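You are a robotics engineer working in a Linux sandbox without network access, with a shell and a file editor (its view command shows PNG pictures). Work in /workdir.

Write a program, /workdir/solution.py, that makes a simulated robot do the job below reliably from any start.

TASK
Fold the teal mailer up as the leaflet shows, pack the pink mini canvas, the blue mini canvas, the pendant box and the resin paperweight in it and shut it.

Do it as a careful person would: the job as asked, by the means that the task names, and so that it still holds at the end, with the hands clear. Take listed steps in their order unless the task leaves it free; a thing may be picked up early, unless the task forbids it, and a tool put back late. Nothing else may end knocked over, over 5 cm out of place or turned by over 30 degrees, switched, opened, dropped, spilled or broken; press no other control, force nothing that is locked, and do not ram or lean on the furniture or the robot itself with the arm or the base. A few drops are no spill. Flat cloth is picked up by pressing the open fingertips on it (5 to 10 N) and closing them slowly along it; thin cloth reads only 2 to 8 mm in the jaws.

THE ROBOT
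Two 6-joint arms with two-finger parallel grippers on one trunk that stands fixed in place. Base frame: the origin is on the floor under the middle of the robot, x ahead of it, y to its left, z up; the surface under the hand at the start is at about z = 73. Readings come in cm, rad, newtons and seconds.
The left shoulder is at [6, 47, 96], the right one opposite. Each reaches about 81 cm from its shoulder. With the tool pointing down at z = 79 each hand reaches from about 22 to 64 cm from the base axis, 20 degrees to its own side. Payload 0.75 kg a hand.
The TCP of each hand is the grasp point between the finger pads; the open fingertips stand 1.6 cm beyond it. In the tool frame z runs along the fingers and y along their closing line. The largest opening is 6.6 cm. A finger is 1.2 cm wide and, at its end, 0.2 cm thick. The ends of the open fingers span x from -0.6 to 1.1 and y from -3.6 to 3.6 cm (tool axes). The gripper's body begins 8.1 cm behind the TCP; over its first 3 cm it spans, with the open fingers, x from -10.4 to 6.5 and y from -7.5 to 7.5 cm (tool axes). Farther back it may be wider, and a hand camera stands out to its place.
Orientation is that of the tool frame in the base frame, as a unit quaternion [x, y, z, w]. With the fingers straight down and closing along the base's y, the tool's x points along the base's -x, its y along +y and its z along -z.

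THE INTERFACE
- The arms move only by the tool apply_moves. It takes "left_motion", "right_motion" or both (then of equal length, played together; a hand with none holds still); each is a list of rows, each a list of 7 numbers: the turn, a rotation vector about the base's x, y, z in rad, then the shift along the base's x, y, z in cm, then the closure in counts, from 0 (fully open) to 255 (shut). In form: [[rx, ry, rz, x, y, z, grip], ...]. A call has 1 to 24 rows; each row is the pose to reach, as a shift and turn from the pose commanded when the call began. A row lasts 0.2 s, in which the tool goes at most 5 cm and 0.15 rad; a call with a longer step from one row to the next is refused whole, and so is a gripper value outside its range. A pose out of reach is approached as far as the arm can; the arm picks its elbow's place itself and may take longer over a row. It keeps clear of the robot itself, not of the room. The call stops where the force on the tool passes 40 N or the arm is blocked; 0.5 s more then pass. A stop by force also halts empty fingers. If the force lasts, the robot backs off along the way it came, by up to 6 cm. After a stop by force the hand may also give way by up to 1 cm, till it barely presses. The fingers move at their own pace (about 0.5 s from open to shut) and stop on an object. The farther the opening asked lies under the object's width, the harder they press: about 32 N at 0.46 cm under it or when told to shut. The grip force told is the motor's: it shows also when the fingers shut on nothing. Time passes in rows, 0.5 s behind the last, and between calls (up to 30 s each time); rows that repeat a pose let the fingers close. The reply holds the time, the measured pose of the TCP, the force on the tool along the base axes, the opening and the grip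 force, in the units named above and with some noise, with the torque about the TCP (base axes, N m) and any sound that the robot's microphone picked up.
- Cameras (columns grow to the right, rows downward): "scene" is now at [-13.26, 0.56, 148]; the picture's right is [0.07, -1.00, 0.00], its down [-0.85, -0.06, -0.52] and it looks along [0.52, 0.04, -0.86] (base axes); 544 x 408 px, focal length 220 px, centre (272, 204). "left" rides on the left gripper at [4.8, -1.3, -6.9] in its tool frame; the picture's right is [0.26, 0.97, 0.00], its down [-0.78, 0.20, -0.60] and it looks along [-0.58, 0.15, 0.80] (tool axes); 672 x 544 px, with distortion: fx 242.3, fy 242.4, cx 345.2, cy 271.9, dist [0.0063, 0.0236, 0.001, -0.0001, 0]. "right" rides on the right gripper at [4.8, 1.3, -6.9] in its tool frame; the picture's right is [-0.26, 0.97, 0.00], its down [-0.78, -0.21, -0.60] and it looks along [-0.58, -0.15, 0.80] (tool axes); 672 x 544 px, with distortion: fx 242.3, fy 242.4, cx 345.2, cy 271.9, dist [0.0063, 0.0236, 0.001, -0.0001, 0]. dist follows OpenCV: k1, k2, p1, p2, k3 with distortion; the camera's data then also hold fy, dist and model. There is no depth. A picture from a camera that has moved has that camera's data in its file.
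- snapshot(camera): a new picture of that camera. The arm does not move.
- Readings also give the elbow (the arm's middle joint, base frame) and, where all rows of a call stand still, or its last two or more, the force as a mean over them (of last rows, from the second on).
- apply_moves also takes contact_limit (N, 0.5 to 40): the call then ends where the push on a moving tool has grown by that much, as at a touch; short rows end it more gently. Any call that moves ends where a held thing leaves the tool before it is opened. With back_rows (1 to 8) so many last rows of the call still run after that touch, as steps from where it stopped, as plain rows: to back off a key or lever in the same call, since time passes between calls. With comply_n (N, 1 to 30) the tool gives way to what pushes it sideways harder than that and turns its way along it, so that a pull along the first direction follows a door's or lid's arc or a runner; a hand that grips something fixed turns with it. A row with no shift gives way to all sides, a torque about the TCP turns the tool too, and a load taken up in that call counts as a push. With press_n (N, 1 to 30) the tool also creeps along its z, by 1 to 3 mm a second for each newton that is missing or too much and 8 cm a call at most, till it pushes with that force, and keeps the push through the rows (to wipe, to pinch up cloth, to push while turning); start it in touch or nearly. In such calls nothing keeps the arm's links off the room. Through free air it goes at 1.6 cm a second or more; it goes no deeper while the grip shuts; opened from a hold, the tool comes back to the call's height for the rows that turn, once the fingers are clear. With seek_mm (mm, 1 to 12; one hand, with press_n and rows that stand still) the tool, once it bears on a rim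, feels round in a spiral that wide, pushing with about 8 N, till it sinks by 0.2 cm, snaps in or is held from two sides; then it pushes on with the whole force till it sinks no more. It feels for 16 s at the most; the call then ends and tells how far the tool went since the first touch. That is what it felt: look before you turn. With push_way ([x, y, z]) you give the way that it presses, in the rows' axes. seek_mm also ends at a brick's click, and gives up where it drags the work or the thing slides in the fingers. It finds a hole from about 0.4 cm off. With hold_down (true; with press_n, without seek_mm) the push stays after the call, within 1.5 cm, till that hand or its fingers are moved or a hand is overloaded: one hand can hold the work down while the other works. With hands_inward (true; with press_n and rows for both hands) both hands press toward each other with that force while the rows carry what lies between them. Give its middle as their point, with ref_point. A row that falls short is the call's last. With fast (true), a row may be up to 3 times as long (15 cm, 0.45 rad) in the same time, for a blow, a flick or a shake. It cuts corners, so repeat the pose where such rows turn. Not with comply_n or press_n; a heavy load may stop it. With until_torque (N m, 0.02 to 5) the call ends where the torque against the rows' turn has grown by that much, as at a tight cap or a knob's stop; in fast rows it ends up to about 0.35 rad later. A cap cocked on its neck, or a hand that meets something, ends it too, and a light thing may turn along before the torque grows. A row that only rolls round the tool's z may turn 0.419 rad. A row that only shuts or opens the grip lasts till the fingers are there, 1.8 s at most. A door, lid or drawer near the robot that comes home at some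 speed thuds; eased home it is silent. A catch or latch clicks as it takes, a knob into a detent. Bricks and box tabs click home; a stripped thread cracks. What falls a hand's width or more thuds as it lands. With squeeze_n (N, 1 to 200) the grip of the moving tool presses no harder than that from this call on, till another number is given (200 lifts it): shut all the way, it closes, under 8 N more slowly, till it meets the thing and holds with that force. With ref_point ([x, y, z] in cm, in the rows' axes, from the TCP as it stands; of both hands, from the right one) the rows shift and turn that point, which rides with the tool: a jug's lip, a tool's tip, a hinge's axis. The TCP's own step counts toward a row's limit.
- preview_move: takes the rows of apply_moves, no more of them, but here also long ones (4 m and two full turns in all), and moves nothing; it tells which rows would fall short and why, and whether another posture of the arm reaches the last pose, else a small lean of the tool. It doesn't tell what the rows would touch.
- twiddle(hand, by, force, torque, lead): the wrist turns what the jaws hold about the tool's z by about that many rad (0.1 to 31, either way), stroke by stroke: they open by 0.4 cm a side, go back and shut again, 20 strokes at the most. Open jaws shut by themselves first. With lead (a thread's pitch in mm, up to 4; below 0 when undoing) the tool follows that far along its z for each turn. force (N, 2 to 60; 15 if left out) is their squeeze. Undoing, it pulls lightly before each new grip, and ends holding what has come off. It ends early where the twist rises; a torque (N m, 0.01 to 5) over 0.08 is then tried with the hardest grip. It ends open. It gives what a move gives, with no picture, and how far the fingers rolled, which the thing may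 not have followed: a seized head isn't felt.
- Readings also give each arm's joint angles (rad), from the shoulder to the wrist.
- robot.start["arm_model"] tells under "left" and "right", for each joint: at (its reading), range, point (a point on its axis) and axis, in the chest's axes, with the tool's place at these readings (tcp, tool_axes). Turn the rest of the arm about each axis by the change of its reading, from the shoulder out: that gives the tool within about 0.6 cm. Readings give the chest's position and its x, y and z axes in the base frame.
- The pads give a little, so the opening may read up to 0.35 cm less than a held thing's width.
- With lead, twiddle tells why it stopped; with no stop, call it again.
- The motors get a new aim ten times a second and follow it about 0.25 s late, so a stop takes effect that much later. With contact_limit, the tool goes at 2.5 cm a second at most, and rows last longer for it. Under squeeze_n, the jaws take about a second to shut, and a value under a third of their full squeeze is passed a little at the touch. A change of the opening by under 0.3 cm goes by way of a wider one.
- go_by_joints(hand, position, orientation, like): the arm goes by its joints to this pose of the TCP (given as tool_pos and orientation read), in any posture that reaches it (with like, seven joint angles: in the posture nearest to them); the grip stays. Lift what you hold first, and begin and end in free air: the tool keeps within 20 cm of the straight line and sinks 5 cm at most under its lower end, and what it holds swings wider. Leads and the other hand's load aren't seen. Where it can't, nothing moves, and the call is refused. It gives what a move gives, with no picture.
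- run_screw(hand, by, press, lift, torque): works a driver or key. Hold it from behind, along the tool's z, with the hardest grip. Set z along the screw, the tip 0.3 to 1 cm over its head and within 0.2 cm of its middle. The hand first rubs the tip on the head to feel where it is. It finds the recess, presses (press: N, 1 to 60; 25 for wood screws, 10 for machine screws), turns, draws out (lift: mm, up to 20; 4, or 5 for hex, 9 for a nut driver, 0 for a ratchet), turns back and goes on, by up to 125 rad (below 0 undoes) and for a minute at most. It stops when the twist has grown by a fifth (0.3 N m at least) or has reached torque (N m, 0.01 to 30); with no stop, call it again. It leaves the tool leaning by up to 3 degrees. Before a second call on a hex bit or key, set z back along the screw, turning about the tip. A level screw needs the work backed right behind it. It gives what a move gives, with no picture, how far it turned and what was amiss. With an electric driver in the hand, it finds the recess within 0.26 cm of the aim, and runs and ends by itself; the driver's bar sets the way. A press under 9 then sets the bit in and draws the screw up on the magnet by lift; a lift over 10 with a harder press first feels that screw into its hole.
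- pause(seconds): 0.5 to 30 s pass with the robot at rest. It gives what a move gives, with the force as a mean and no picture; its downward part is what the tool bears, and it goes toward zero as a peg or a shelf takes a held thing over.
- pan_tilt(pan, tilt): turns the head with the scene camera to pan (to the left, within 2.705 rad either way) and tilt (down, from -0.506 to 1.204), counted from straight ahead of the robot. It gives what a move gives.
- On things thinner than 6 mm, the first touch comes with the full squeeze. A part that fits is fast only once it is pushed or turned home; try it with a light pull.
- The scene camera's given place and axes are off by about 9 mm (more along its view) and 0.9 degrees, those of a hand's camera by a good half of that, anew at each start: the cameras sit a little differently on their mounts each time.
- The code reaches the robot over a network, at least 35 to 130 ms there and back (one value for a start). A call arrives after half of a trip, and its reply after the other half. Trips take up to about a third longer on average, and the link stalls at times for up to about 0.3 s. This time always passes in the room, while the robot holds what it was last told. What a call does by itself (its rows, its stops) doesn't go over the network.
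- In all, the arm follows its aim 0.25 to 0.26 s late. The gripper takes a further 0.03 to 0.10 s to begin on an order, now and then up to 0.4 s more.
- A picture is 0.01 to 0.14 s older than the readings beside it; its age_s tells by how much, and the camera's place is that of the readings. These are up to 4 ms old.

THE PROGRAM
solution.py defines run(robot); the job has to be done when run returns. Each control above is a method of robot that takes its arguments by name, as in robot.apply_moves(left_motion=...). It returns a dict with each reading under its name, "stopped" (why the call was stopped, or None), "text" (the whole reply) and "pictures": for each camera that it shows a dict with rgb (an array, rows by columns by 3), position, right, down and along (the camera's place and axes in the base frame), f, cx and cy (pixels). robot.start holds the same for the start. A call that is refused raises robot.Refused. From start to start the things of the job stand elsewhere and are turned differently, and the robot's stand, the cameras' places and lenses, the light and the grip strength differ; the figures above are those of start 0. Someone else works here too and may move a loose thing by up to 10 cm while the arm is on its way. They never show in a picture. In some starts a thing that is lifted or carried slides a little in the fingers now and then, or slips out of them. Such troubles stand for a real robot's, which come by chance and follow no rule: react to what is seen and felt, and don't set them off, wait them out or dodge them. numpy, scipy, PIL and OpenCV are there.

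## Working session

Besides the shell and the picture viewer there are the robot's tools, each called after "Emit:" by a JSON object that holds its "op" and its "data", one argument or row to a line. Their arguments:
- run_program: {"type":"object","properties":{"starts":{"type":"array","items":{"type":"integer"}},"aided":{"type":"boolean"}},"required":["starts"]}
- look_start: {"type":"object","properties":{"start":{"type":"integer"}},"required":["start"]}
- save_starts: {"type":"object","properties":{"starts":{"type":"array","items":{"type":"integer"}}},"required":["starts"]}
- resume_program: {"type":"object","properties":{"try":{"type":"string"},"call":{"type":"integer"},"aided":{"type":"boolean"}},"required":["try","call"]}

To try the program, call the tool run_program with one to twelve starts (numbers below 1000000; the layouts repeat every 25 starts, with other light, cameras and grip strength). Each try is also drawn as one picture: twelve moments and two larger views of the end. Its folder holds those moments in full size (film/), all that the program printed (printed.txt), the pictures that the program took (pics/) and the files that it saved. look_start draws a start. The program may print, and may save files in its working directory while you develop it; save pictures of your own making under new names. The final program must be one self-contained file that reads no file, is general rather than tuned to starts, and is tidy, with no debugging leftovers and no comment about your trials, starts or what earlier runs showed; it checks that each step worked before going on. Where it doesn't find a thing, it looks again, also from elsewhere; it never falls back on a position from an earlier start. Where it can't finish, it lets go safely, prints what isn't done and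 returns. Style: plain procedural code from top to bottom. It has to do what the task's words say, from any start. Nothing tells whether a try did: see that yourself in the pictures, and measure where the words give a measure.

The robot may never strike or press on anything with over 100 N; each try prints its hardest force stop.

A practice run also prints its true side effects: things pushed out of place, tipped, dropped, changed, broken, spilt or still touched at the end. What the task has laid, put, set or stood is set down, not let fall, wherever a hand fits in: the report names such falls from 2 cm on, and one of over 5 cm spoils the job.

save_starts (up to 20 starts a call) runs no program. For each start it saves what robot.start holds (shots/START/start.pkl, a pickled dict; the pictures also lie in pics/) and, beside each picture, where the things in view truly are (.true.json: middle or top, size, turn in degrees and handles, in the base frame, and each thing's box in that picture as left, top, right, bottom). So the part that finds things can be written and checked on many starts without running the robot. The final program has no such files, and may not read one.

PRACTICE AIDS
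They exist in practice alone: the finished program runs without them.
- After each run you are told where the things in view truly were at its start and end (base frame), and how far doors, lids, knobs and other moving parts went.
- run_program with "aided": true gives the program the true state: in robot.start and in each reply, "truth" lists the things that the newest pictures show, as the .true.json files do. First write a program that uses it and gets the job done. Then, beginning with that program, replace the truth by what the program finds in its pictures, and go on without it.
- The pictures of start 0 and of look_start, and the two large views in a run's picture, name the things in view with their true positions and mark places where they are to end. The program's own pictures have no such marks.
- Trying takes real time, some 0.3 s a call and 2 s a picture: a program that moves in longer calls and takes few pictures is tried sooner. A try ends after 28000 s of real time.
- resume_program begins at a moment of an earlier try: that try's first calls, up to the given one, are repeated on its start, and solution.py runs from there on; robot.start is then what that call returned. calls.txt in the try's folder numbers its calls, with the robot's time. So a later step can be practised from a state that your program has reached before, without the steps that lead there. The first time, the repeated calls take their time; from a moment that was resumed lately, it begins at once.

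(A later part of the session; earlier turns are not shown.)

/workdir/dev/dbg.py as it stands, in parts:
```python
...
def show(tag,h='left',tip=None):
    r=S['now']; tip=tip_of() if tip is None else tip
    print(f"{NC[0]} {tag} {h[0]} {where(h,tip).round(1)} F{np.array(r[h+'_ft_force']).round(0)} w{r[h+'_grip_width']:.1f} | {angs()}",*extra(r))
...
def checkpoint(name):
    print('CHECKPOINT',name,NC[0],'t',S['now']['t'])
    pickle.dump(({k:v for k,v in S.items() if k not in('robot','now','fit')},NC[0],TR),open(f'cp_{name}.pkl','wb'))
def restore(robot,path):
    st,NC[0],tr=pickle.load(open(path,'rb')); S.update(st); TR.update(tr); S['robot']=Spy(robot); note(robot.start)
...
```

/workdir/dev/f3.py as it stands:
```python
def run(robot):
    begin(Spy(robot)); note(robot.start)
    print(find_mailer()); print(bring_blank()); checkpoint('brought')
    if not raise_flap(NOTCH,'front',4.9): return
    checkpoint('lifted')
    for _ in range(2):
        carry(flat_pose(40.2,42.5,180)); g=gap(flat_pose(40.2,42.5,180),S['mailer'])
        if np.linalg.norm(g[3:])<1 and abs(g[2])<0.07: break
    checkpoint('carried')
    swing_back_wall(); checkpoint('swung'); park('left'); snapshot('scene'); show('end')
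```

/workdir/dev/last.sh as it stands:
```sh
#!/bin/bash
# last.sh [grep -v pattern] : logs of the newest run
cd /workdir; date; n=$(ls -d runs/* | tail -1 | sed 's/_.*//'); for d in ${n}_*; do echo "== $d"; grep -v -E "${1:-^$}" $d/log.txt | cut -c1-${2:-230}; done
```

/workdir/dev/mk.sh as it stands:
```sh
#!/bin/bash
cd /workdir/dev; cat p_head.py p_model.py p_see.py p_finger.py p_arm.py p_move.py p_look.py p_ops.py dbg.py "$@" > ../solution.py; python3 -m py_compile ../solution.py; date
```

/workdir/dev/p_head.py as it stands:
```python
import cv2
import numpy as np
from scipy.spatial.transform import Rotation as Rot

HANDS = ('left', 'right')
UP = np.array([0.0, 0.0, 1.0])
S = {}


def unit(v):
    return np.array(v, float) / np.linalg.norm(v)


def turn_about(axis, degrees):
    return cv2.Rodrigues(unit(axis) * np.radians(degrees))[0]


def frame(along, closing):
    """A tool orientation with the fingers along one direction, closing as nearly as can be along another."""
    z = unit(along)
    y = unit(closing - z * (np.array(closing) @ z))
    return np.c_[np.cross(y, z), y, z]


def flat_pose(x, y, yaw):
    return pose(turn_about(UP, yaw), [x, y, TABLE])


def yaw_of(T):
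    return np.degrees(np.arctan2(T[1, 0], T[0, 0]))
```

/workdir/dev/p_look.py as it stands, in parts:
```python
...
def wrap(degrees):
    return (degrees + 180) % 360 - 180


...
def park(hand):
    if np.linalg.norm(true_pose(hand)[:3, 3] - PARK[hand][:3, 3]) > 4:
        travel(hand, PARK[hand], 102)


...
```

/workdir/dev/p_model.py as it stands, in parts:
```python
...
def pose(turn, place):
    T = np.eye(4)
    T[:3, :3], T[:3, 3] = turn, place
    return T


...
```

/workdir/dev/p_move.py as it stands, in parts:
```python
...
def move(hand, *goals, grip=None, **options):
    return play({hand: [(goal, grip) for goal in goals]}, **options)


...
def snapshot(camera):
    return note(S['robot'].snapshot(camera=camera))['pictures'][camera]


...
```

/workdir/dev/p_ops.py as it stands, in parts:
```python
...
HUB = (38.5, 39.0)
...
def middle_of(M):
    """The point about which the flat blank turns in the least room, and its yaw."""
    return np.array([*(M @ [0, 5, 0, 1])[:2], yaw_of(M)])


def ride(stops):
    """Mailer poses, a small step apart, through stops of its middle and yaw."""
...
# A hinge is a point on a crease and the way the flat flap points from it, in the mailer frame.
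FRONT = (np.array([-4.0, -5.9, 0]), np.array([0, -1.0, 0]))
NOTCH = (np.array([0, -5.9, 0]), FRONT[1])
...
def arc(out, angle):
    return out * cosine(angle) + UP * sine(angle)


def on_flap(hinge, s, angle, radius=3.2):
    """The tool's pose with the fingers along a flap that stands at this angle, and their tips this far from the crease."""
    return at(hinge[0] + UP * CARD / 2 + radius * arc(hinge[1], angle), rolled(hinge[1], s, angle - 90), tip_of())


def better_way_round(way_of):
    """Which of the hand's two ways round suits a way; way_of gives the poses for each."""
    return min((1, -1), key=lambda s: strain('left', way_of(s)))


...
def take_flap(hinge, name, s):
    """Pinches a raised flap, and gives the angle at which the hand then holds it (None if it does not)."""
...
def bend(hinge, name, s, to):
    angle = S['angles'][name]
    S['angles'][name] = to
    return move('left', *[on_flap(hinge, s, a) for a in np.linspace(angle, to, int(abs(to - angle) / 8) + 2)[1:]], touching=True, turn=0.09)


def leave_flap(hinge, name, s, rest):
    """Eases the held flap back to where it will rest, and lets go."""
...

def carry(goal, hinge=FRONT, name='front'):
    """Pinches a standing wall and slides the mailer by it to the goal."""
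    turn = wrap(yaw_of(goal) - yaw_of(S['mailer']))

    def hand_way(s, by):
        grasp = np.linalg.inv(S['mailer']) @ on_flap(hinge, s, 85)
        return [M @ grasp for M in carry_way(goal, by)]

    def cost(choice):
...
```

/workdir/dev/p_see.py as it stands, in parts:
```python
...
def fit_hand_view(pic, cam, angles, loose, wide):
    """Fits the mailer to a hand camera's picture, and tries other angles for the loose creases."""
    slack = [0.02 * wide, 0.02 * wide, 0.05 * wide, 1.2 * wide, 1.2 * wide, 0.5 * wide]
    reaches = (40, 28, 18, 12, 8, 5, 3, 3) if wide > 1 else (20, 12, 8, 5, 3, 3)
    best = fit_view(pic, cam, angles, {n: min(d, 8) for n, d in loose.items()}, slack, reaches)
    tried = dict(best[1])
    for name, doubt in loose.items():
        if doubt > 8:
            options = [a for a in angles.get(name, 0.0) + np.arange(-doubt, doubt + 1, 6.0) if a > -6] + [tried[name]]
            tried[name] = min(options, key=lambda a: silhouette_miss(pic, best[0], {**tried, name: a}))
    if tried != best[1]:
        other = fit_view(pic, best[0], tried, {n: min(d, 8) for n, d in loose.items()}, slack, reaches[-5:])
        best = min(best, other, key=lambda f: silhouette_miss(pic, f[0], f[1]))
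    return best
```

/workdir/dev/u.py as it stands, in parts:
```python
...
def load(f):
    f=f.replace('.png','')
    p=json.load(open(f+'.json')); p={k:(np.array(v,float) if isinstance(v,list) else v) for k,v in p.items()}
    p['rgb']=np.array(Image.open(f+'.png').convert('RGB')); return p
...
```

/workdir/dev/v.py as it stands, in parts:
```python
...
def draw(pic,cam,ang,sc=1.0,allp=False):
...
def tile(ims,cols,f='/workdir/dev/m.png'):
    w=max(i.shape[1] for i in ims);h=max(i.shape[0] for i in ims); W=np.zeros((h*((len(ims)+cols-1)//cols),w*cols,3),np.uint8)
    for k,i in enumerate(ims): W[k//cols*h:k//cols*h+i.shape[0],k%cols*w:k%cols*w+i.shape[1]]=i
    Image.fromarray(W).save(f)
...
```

```bash
cd /workdir/dev; cat > lk.py <<'E'
import sys
from v import *
ims=[]
for f in sys.argv[2:]:
    r,n=f.split(':'); d=pickle.load(open(glob.glob(f'/workdir/runs/{r}*/look{int(n):03d}.pkl')[0],'rb'))
    ims.append(draw(d['pic'],d['cam'],d['angles'],float(sys.argv[1]),True))
tile(ims,2 if len(ims)!=3 and len(ims)<5 else 3)
E
python3 lk.py 0.8 029_start21:16 029_start21:20 029_start14:8 029_start14:13
```

```text
(no output)
```

View /workdir/dev/m.png

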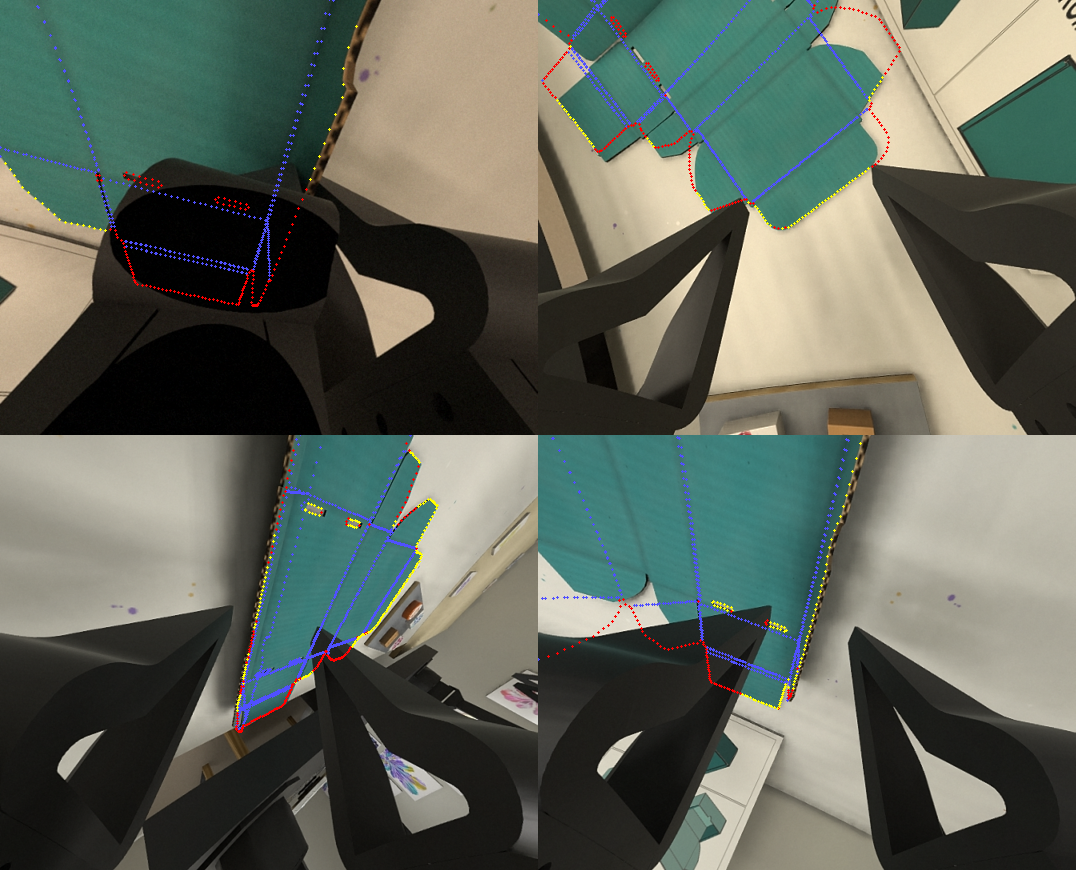

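```bash
cd /workdir/dev; python3 - <<'E'
s=open('p_see.py').read()
s=s.replace("    tried = dict(best[1])\n","    tried = {**dict.fromkeys(loose, 0.0), **best[1]}\n").replace("if tried != best[1]:","if any(tried[name] != best[1].get(name) for name in loose):")
open('p_see.py','w').write(s)
s=open('p_ops.py').read()
a=s.index("def carry(goal"); 
s=s[:a]+'''def slide_way(start, goal, by):
    """The mailer's poses on its way from one pose to another, turning by so many degrees."""
    a, b = middle_of(start), middle_of(goal)
    b[2] = a[2] + by
    return ride([a, *([(*HUB, a[2]), (*HUB, b[2])] if abs(by) > 40 and S['angles'].get('back', 0) < 40 else []), b])


CURL = [(0, 140), (15, 151), (30, 164), (45, 177), (60, 186), (75, 188), (90, 186), (105, 181), (120, 174), (135, 167), (150, 160), (158, 156)]
UNCURL = [(150, 158), (120, 160), (90, 150), (60, 125), (30, 100), (0, 78)]


def curled(s, floor, hand, slip):
    """The hand on the front wall while the floor stands at an angle on the back crease, which has slid by slip."""
    crease = FRONT[0] + [0, 11.8 + slip, 0] + 11.8 * arc(FRONT[1], floor)
    return on_flap((crease, FRONT[1]), s, hand)


def crease_walls():
    """Pinches the front wall and bends it far over. Then curls the floor up and over the back wall, which lies on the table."""
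    start = S['mailer']
    goal = min(flat_pose(40, 36, 0), flat_pose(40, 53, 180), key=lambda M: abs(wrap(yaw_of(M) - yaw_of(start))))
    turn = wrap(yaw_of(goal) - yaw_of(start))

    def hand_way(s):
        grasp = np.linalg.inv(start) @ on_flap(FRONT, s, 85)
        return [M @ grasp for M in slide_way(start, goal, turn)]

    s = better_way_round(lambda s: [on_flap(FRONT, s, 32)] + hand_way(s)[::3] + [goal @ np.linalg.inv(start) @ curled(s, *c, 0) for c in CURL[::2]])
    if take_flap(FRONT, 'front', s) is None:
        return False
    bend(FRONT, 'front', s, 85)
    move('left', *hand_way(s), touching=True)
    S['mailer'] = goal
    show('there')
    bend(FRONT, 'front', s, 140)
    for floor, hand in CURL:
        move('left', curled(s, floor, hand, 4 * min(floor / 80, 1)), touching=True, step=1.5, turn=0.09)
        show('curl %d %d' % (floor, hand))
    for floor, hand in UNCURL:
        move('left', curled(s, floor, hand, 4), touching=True, step=2.2)
        show('uncurl %d %d' % (floor, hand))
    S['mailer'] = goal @ pose(np.eye(3), [0, 4, 0])
    S['angles'].update(front=78, back=80)
    leave_flap(FRONT, 'front', s, 72)
'''
s=s.replace("FRONT = (np.array([-4.0, -5.9, 0])","FRONT = (np.array([-2.4, -5.9, 0])").replace("angle, radius=3.2):","angle, radius=2.9):")
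open('p_ops.py','w').write(s)
open('g1.py','w').write('''def run(robot):
    restore(robot,'/workdir/runs/029_start14/cp_lifted.pkl')
    crease_walls(); checkpoint('walls'); park('left'); snapshot('scene'); show('end')
''')
E
./mk.sh g1.py
```

```text
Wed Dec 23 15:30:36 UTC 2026
```

Emit:
{"op": "resume_program", "data": {
  "try": "029_start14",
  "call": 48,
  "aided": true
}}

```text
start 14: the program ran to its end; ended at 108 s after 32 calls; force stops 0; side effects: none; picture: runs/030_start14/film.png
truly, at the start (base frame, cm): teal mailer middle [38.6, 31.0, 73.1], turned -27.0 degrees; pink mini canvas middle [28.1, -7.0, 74.9], turned -15.0 degrees; teal mailer inside top [38.8, 31.3, 73.3], turned -27.0 degrees; blue mini canvas middle [36.0, -9.1, 74.9], turned -22.0 degrees; pendant box middle [31.6, 3.4, 75.0], turned -25.0 degrees; resin paperweight middle [39.5, 1.3, 75.0], turned -19.0 degrees; order board middle [33.8, -2.6, 73.5], turned -19.0 degrees; teal mailer left outer wall middle [27.3, 36.8, 73.1], turned to -0.0 degrees (shut 90.0, open 0.0); teal mailer back wall middle [42.6, 38.8, 73.1], turned to -0.0 degrees (shut 90.0, open 0.0); teal mailer front wall middle [34.6, 23.2, 73.1], turned to 0.0 degrees (shut 90.0, open 0.0); teal mailer left wall top middle [24.4, 38.3, 73.1], turned to -0.0 degrees (shut 90.0, open 0.0); teal mailer left back ear middle [31.8, 44.2, 73.1], turned to 0.0 degrees (shut 90.0, open 0.0); teal mailer left front ear middle [23.9, 28.8, 73.1], turned to -0.0 degrees (shut 90.0, open 0.0); teal mailer left inner wall middle [21.6, 39.7, 73.1], turned to 0.0 degrees (shut 90.0, open 0.0); teal mailer right outer wall middle [50.0, 25.2, 73.1], turned to -0.0 degrees (shut 90.0, open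 0.0); teal mailer lid middle [46.6, 46.5, 73.1], turned to -0.0 degrees (shut 90.0, open 0.0)
truly, at the end (base frame, cm): teal mailer middle [39.0, 40.6, 73.7], turned 4.0 degrees; pink mini canvas middle [28.1, -7.0, 74.9], turned -15.0 degrees; teal mailer inside top [39.0, 41.1, 73.8], turned 4.0 degrees; blue mini canvas middle [36.0, -9.1, 74.9], turned -22.0 degrees; pendant box middle [31.6, 3.4, 75.0], turned -25.0 degrees; resin paperweight middle [39.5, 1.3, 75.0], turned -19.0 degrees; order board middle [33.8, -2.6, 73.5], turned -19.0 degrees; teal mailer left lid wing middle [26.9, 57.3, 73.2], turned to 0.2 degrees (shut 90.0, open 0.0); teal mailer lid middle [37.7, 58.0, 73.2], turned to 0.1 degrees (shut 90.0, open 0.0); teal mailer tuck flap middle [37.1, 66.3, 73.2], turned to 1.4 degrees (shut 90.0, open 0.0); teal mailer back wall middle [38.4, 49.4, 73.2], turned to 5.4 degrees (shut 90.0, open 0.0); teal mailer left back ear middle [26.3, 48.4, 73.2], turned to 0.2 degrees (shut 90.0, open 0.0); teal mailer right lid wing middle [48.5, 58.9, 73.2], turned to 0.3 degrees (shut 90.0, open 0.0); teal mailer left outer wall middle [26.3, 39.7, 73.7], turned to 0.5 degrees (shut 90.0, open 0.0); teal mailer right back ear middle [50.4, 50.2, 73.2], turned to 0.2 degrees (shut 90.0, open 0.0); teal mailer left wall top middle [23.1, 39.5, 73.8], turned to 1.1 degrees (shut 90.0, open 0.0)
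truly, parts that move: teal mailer left outer wall turns from 90 (shut) to 0 (open) degrees: -0 at the start, -0 to 2.3 on the way, 0.5 at the end; teal mailer back wall turns from 90 (shut) to 0 (open) degrees: -0 at the start, -0.1 to 20.4 on the way, 5.4 at the end; teal mailer front wall turns from 90 (shut) to 0 (open) degrees: 0 at the start, 0 to 139.5 on the way, 69.4 at the end; teal mailer left wall top turns from 90 (shut) to 0 (open) degrees: -0 at the start, -0 to 2.1 on the way, 1.1 at the end; teal mailer left back ear turns from 90 (shut) to 0 (open) degrees: 0 at the start, 0 to 0.3 on the way, 0.2 at the end; teal mailer left front ear turns from 90 (shut) to 0 (open) degrees: -0 at the start, -7.2 to -0 on the way, -1.3 at the end; teal mailer left inner wall turns from 90 (shut) to 0 (open) degrees: 0 at the start, 0 to 1.8 on the way, 1.2 at the end; teal mailer right outer wall turns from 90 (shut) to 0 (open) degrees: -0 at the start, -0 to 0.1 on the way, 0.1 at the end
```

```bash
cd /workdir; dev/last.sh '^$' 200
```

```text
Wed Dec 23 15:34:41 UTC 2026
== runs/030_start14
50 look0 l ok 248/313 err [ 0.53 -1.09] -1.6 front=22(23) 0.1s
54 taken l [-2.3 -8.   2.4] F[-0. -5. 10.] w0.3 | [42.9, 35.3, 73.1] y-24 t0 front=40
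56 there l [-1.5 -6.9  3.5] F[-8.  4. 10.] w0.4 | [40.9, 36.0, 73.1] y-2 t0 front=78
58 curl 0 140 l [-2.5 -4.1  2.1] F[-8. -2.  7.] w0.3 | [40.6, 35.5, 73.2] y6 t1 fearL=-2 fearR=-2 front=136
59 curl 15 151 l [-2.4 -2.6  4.7] F[-8. -3.  6.] w0.3 | [40.9, 36.6, 75.2] y6 t13 back=7 fearL=-3 fearR=-3 front=136
60 curl 30 164 l [-2.4 -0.5  6.9] F[-7. -4.  6.] w0.3 | [41.0, 38.1, 77.1] y6 t23 back=11 fearL=-3 fearR=-3 front=138
61 curl 45 177 l [-2.5  2.1  8.8] F[-6. -4.  9.] w0.3 | [40.9, 40.3, 78.8] y6 t31 back=15 fearL=-6 fearR=-6 front=139
62 curl 60 186 l [-2.5  5.4 10.3] F[-6. -4.  8.] w0.3 | [40.9, 43.0, 80.2] y6 t40 back=20 fearL=-7 fearR=-7 front=140
63 curl 75 188 l [-2.4  8.9 11.4] F[-7. -6.  8.] w0.3 | [40.9, 46.4, 81.3] y6 t42 back=20 fearL=-7 fearR=-7 front=140
64 curl 90 186 l [-2.4 12.2 12. ] F[-3. -4. -6.] w0.3 | [40.8, 49.8, 82.0] y6 t41 back=19 fearL=-7 fearR=-7 front=139
65 curl 105 181 l [-2.3 15.4 11.7] F[-1. -3. -6.] w0.3 | [40.8, 53.1, 81.7] y6 t39 back=18 fearL=-7 fearR=-7 front=139
66 curl 120 174 l [-2.3 18.1 10.9] F[-1. -2. -7.] w0.3 | [40.7, 56.0, 81.0] y6 t34 back=16 fearL=-6 fearR=-6 front=138
67 curl 135 167 l [-2.2 20.5  9.3] F[-2. -3. -4.] w0.3 | [40.8, 58.7, 79.4] y6 t29 back=14 fearL=-4 fearR=-4 front=136
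68 curl 150 160 l [-2.3 22.1  7.1] F[-8. -8.  7.] w0.3 | [40.8, 60.7, 77.3] y6 t24 back=14 fearL=-3 fearR=-3 front=136
69 curl 158 156 l [-2.3 22.8  5.8] F[-4. -4. -0.] w0.3 | [40.7, 61.5, 76.1] y6 t20 back=13 fearL=-3 fearR=-3 front=136
70 uncurl 150 158 l [-2.2 22.2  7.4] F[  8.   7. -10.] w0.3 | [40.7, 60.7, 77.5] y6 t23 back=13 fearL=-2 fearR=-2 front=134
71 uncurl 120 160 l [-2.2 18.  11.6] F[ 8.  7. -9.] w0.3 | [40.8, 56.3, 81.2] y6 t30 back=12 front=129
72 uncurl 90 150 l [-2.2 12.2 13.5] F[ 9.  7. -5.] w0.3 | [40.9, 50.4, 82.5] y6 t32 back=12 front=118
73 uncurl 60 125 l [-2.2  5.5 13. ] F[11.  4. -4.] w0.3 | [40.6, 44.7, 81.1] y5 t27 back=10 front=99
74 uncurl 30 100 l [-2.5 -0.   9.1] F[-8.  2.  3.] w0.3 | [39.7, 41.0, 77.2] y4 t16 back=8 front=84 innerL=2 outerL=2 topL=2
75 uncurl 0 78 l [-2.5 -2.7  3.6] F[-11.   6.  15.] w0.3 | [39.0, 40.6, 73.2] y4 t0 back=5 front=75
CHECKPOINT walls 78 t 103.7
80 end l [-8.7 21.4 29.6] F[10.  5.  5.] w4.1 | [39.0, 40.6, 73.7] y4 t5 back=5
```

```bash
cd /workdir/dev
python3 - <<'E'
s=open('p_ops.py').read()
a=s.index("CURL = [")
s=s[:a]+'''STAND = [(a, a, max(50, a + 25)) for a in range(0, 81, 10)]
BUCKLE = [(72, 100, 135), (62, 118, 153), (50, 130, 165), (35, 135, 170), (18, 135, 170), (0, 135, 170), (0, 146, 165), (0, 157, 157)]
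UNFOLD = [(0, 140, 163), (0, 115, 150), (0, 90, 125), (0, 60, 95), (0, 30, 68), (0, 0, 55)]


def curled(s, lid, floor, hand):
    """The hand on the front wall, for these slopes of the lid, the floor and the hand, with the tuck's edge on the table."""
    crease = FRONT[0] + [0, 34.15, 0] + 22.35 * arc(FRONT[1], lid) + 11.8 * arc(FRONT[1], floor)
    return on_flap((crease, FRONT[1]), s, hand)


def crease_walls():
    """Pinches the front wall, stands the blank on the tuck's edge and folds it down over the back crease. Then bends the front wall far over."""
    start = S['mailer']
    goal = min(flat_pose(40, 34, 0), flat_pose(40, 53, 180), key=lambda M: abs(wrap(yaw_of(M) - yaw_of(start))))
    turn = wrap(yaw_of(goal) - yaw_of(start))

    def hand_way(s):
        grasp = np.linalg.inv(start) @ on_flap(FRONT, s, 52)
        return [M @ grasp for M in slide_way(start, goal, turn)]

    s = better_way_round(lambda s: [on_flap(FRONT, s, 32)] + hand_way(s)[::3] + [goal @ np.linalg.inv(start) @ curled(s, *c) for c in (STAND + BUCKLE)[::2]])
    if take_flap(FRONT, 'front', s) is None:
        return False
    move('left', *hand_way(s), touching=True)
    S['mailer'] = goal
    snapshot('scene'); show('there')
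    move('left', *[curled(s, *c) for c in STAND], touching=True)
    show('stood')
    for c in BUCKLE:
        move('left', curled(s, *c), touching=True, step=1.5, turn=0.09)
        show('curl %s' % (c,))
    move('left', *[curled(s, *c) for c in UNFOLD], touching=True, step=2.2)
    show('down')
    S['angles'].update(front=55, back=80)
    bend(FRONT, 'front', s, 143)
    show('front')
    leave_flap(FRONT, 'front', s, 72)
'''
open('p_ops.py','w').write(s)
E
./mk.sh g1.py
```

```text
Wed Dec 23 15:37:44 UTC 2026
```

Emit:
{"op": "resume_program", "data": {
  "try": "029_start14",
  "call": 48,
  "aided": true
}}

```text
start 14: the program ran to its end; ended at 111 s after 24 calls; force stops 0; side effects: none; picture: runs/031_start14/film.png
truly, at the start (base frame, cm): teal mailer middle [38.6, 31.0, 73.1], turned -27.0 degrees; pink mini canvas middle [28.1, -7.0, 74.9], turned -15.0 degrees; teal mailer inside top [38.8, 31.3, 73.3], turned -27.0 degrees; blue mini canvas middle [36.0, -9.1, 74.9], turned -22.0 degrees; pendant box middle [31.6, 3.4, 75.0], turned -25.0 degrees; resin paperweight middle [39.5, 1.3, 75.0], turned -19.0 degrees; order board middle [33.8, -2.6, 73.5], turned -19.0 degrees; teal mailer left outer wall middle [27.3, 36.8, 73.1], turned to -0.0 degrees (shut 90.0, open 0.0); teal mailer back wall middle [42.6, 38.8, 73.1], turned to -0.0 degrees (shut 90.0, open 0.0); teal mailer front wall middle [34.6, 23.2, 73.1], turned to 0.0 degrees (shut 90.0, open 0.0); teal mailer left wall top middle [24.4, 38.3, 73.1], turned to -0.0 degrees (shut 90.0, open 0.0); teal mailer left back ear middle [31.8, 44.2, 73.1], turned to 0.0 degrees (shut 90.0, open 0.0); teal mailer left front ear middle [23.9, 28.8, 73.1], turned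 to -0.0 degrees (shut 90.0, open 0.0); teal mailer left inner wall middle [21.6, 39.7, 73.1], turned to 0.0 degrees (shut 90.0, open 0.0); teal mailer right outer wall middle [50.0, 25.2, 73.1], turned to -0.0 degrees (shut 90.0, open 0.0); teal mailer lid middle [46.6, 46.5, 73.1], turned to -0.0 degrees (shut 90.0, open 0.0)
truly, at the end (base frame, cm): teal mailer middle [39.7, 22.6, 83.9], turned -7.0 degrees; pink mini canvas middle [28.1, -7.0, 74.9], turned -15.0 degrees; teal mailer inside top [39.7, 22.5, 83.5], turned -7.0 degrees; blue mini canvas middle [36.0, -9.1, 74.9], turned -22.0 degrees; pendant box middle [31.6, 3.4, 75.0], turned -25.0 degrees; resin paperweight middle [39.5, 1.3, 75.0], turned -19.0 degrees; order board middle [33.8, -2.6, 73.5], turned -19.0 degrees; teal mailer front wall middle [39.9, 24.2, 91.4], turned to -64.2 degrees (shut 90.0, open 0.0); teal mailer left front ear middle [27.9, 25.8, 91.3], turned to 1.1 degrees (shut 90.0, open 0.0); teal mailer right front ear middle [52.0, 22.8, 91.3], turned to 1.1 degrees (shut 90.0, open 0.0); teal mailer left outer wall middle [27.1, 24.2, 83.9], turned to 0.9 degrees (shut 90.0, open 0.0); teal mailer back wall middle [39.4, 19.8, 76.0], turned to 37.0 degrees (shut 90.0, open 0.0); teal mailer right outer wall middle [52.4, 21.0, 83.9], turned to 0.6 degrees (shut 90.0, open 0.0); teal mailer left wall top middle [23.9, 24.7, 83.9], turned to -1.0 degrees (shut 90.0, open 0.0); teal mailer left back ear middle [27.4, 21.3, 76.2], turned to 1.4 degrees (shut 90.0, open 0.0); teal mailer right wall top middle [55.6, 20.6, 83.9], turned to -0.1 degrees (shut 90.0, open 0.0)
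truly, parts that move: teal mailer left outer wall turns from 90 (shut) to 0 (open) degrees: -0 at the start, -1.5 to 2 on the way, 0.9 at the end; teal mailer back wall turns from 90 (shut) to 0 (open) degrees: -0 at the start, -0 to 65.9 on the way, 37 at the end; teal mailer front wall turns from 90 (shut) to 0 (open) degrees: 0 at the start, -139.7 to 53.2 on the way, -64.2 at the end; teal mailer left wall top turns from 90 (shut) to 0 (open) degrees: -0 at the start, -1.5 to -0 on the way, -1 at the end; teal mailer left back ear turns from 90 (shut) to 0 (open) degrees: 0 at the start, 0 to 1.4 on the way, 1.4 at the end; teal mailer left front ear turns from 90 (shut) to 0 (open) degrees: -0 at the start, -0 to 3.4 on the way, 1.1 at the end; teal mailer left inner wall turns from 90 (shut) to 0 (open) degrees: 0 at the start, -1.5 to 0 on the way, -1.4 at the end; teal mailer right outer wall turns from 90 (shut) to 0 (open) degrees: -0 at the start, -0 to 1.9 on the way, 0.6 at the end
```

```bash
cd /workdir; dev/last.sh '^$' 200
```

```text
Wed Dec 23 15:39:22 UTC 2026
== runs/031_start14
50 look0 l ok 249/313 err [ 0.53 -1.09] -1.6 front=22(23) 0.1s
54 taken l [-2.4 -8.   2.4] F[ 0. -5. 10.] w0.3 | [42.8, 35.3, 73.1] y-24 t0 front=41
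56 there l [-1.6 -8.   2.5] F[-8. 10.  7.] w0.3 | [40.2, 35.2, 73.1] y0 t0 front=43
57 stood l [-2.1 22.9 36.7] F[-9. -6. -7.] w0.3 | [40.9, 56.4, 100.9] y2 t82 back=3 front=26 innerL=-2 outerL=-2 topL=-2
58 curl (72, 100, 135) l [-1.9 25.4 35.1] F[ -9. -10.  -5.] w0.2 | [41.2, 56.8, 100.7] y4 t91 back=10 front=46 innerL=-2 outerL=-2 topL=-2
59 curl (62, 118, 153) l [-1.9 25.6 31.7] F[2. 1. 5.] w0.3 | [41.4, 55.1, 98.5] y4 t106 back=16 front=48 innerL=-2 topL=-2
60 curl (50, 130, 165) l [-1.9 24.1 27. ] F[1. 3. 5.] w0.3 | [41.6, 52.7, 94.8] y5 t114 back=16 front=50
61 curl (35, 135, 170) l [-1.9 20.9 21.6] F[2. 3. 4.] w0.3 | [41.8, 49.4, 89.6] y6 t116 back=16 front=53 lid=79
62 curl (18, 135, 170) l [-2.3 17.7 16.1] F[3. 5. 7.] w0.3 | [41.7, 46.2, 84.1] y6 t117 back=16 front=53 lid=101
63 curl (0, 135, 170) l [-2.3 16.7  9.3] F[-8. -2.  9.] w0.3 | [42.0, 42.6, 80.1] y6 t151 back=16 front=23 lid=136
64 curl (0, 146, 165) l [-2.3 17.8  7.8] F[-5. -4.  8.] w0.3 | [42.0, 43.2, 79.3] y6 t161 back=22 front=10 lid=137 tuck=2
65 curl (0, 157, 157) l [-2.4 18.7  6.4] F[ 7.  6. -6.] w0.3 | [42.0, 43.9, 78.6] y6 t172 back=30 front=-6 lid=137 tuck=5 wingL=-2
66 down l [-2.3 -7.3  3.5] F[-12.  13.  20.] w0.3 | [39.7, 23.5, 75.3] y3 t161 back=62 fearL=3 fearR=3 front=-140 lid=136 outerL=2
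67 front l [-2.7 -3.9  1.9] F[-9.  1.  6.] w0.3 | [41.0, 21.9, 75.5] y1 t159 back=66 front=-58 lid=133 outerL=2 outerR=2 tuck=2
CHECKPOINT walls 70 t 106.2
72 end l [-9.2 27.8 29.5] F[11.  4.  5.] w4.1 | [39.7, 22.6, 83.9] y-7 t122 back=37 front=-64
```

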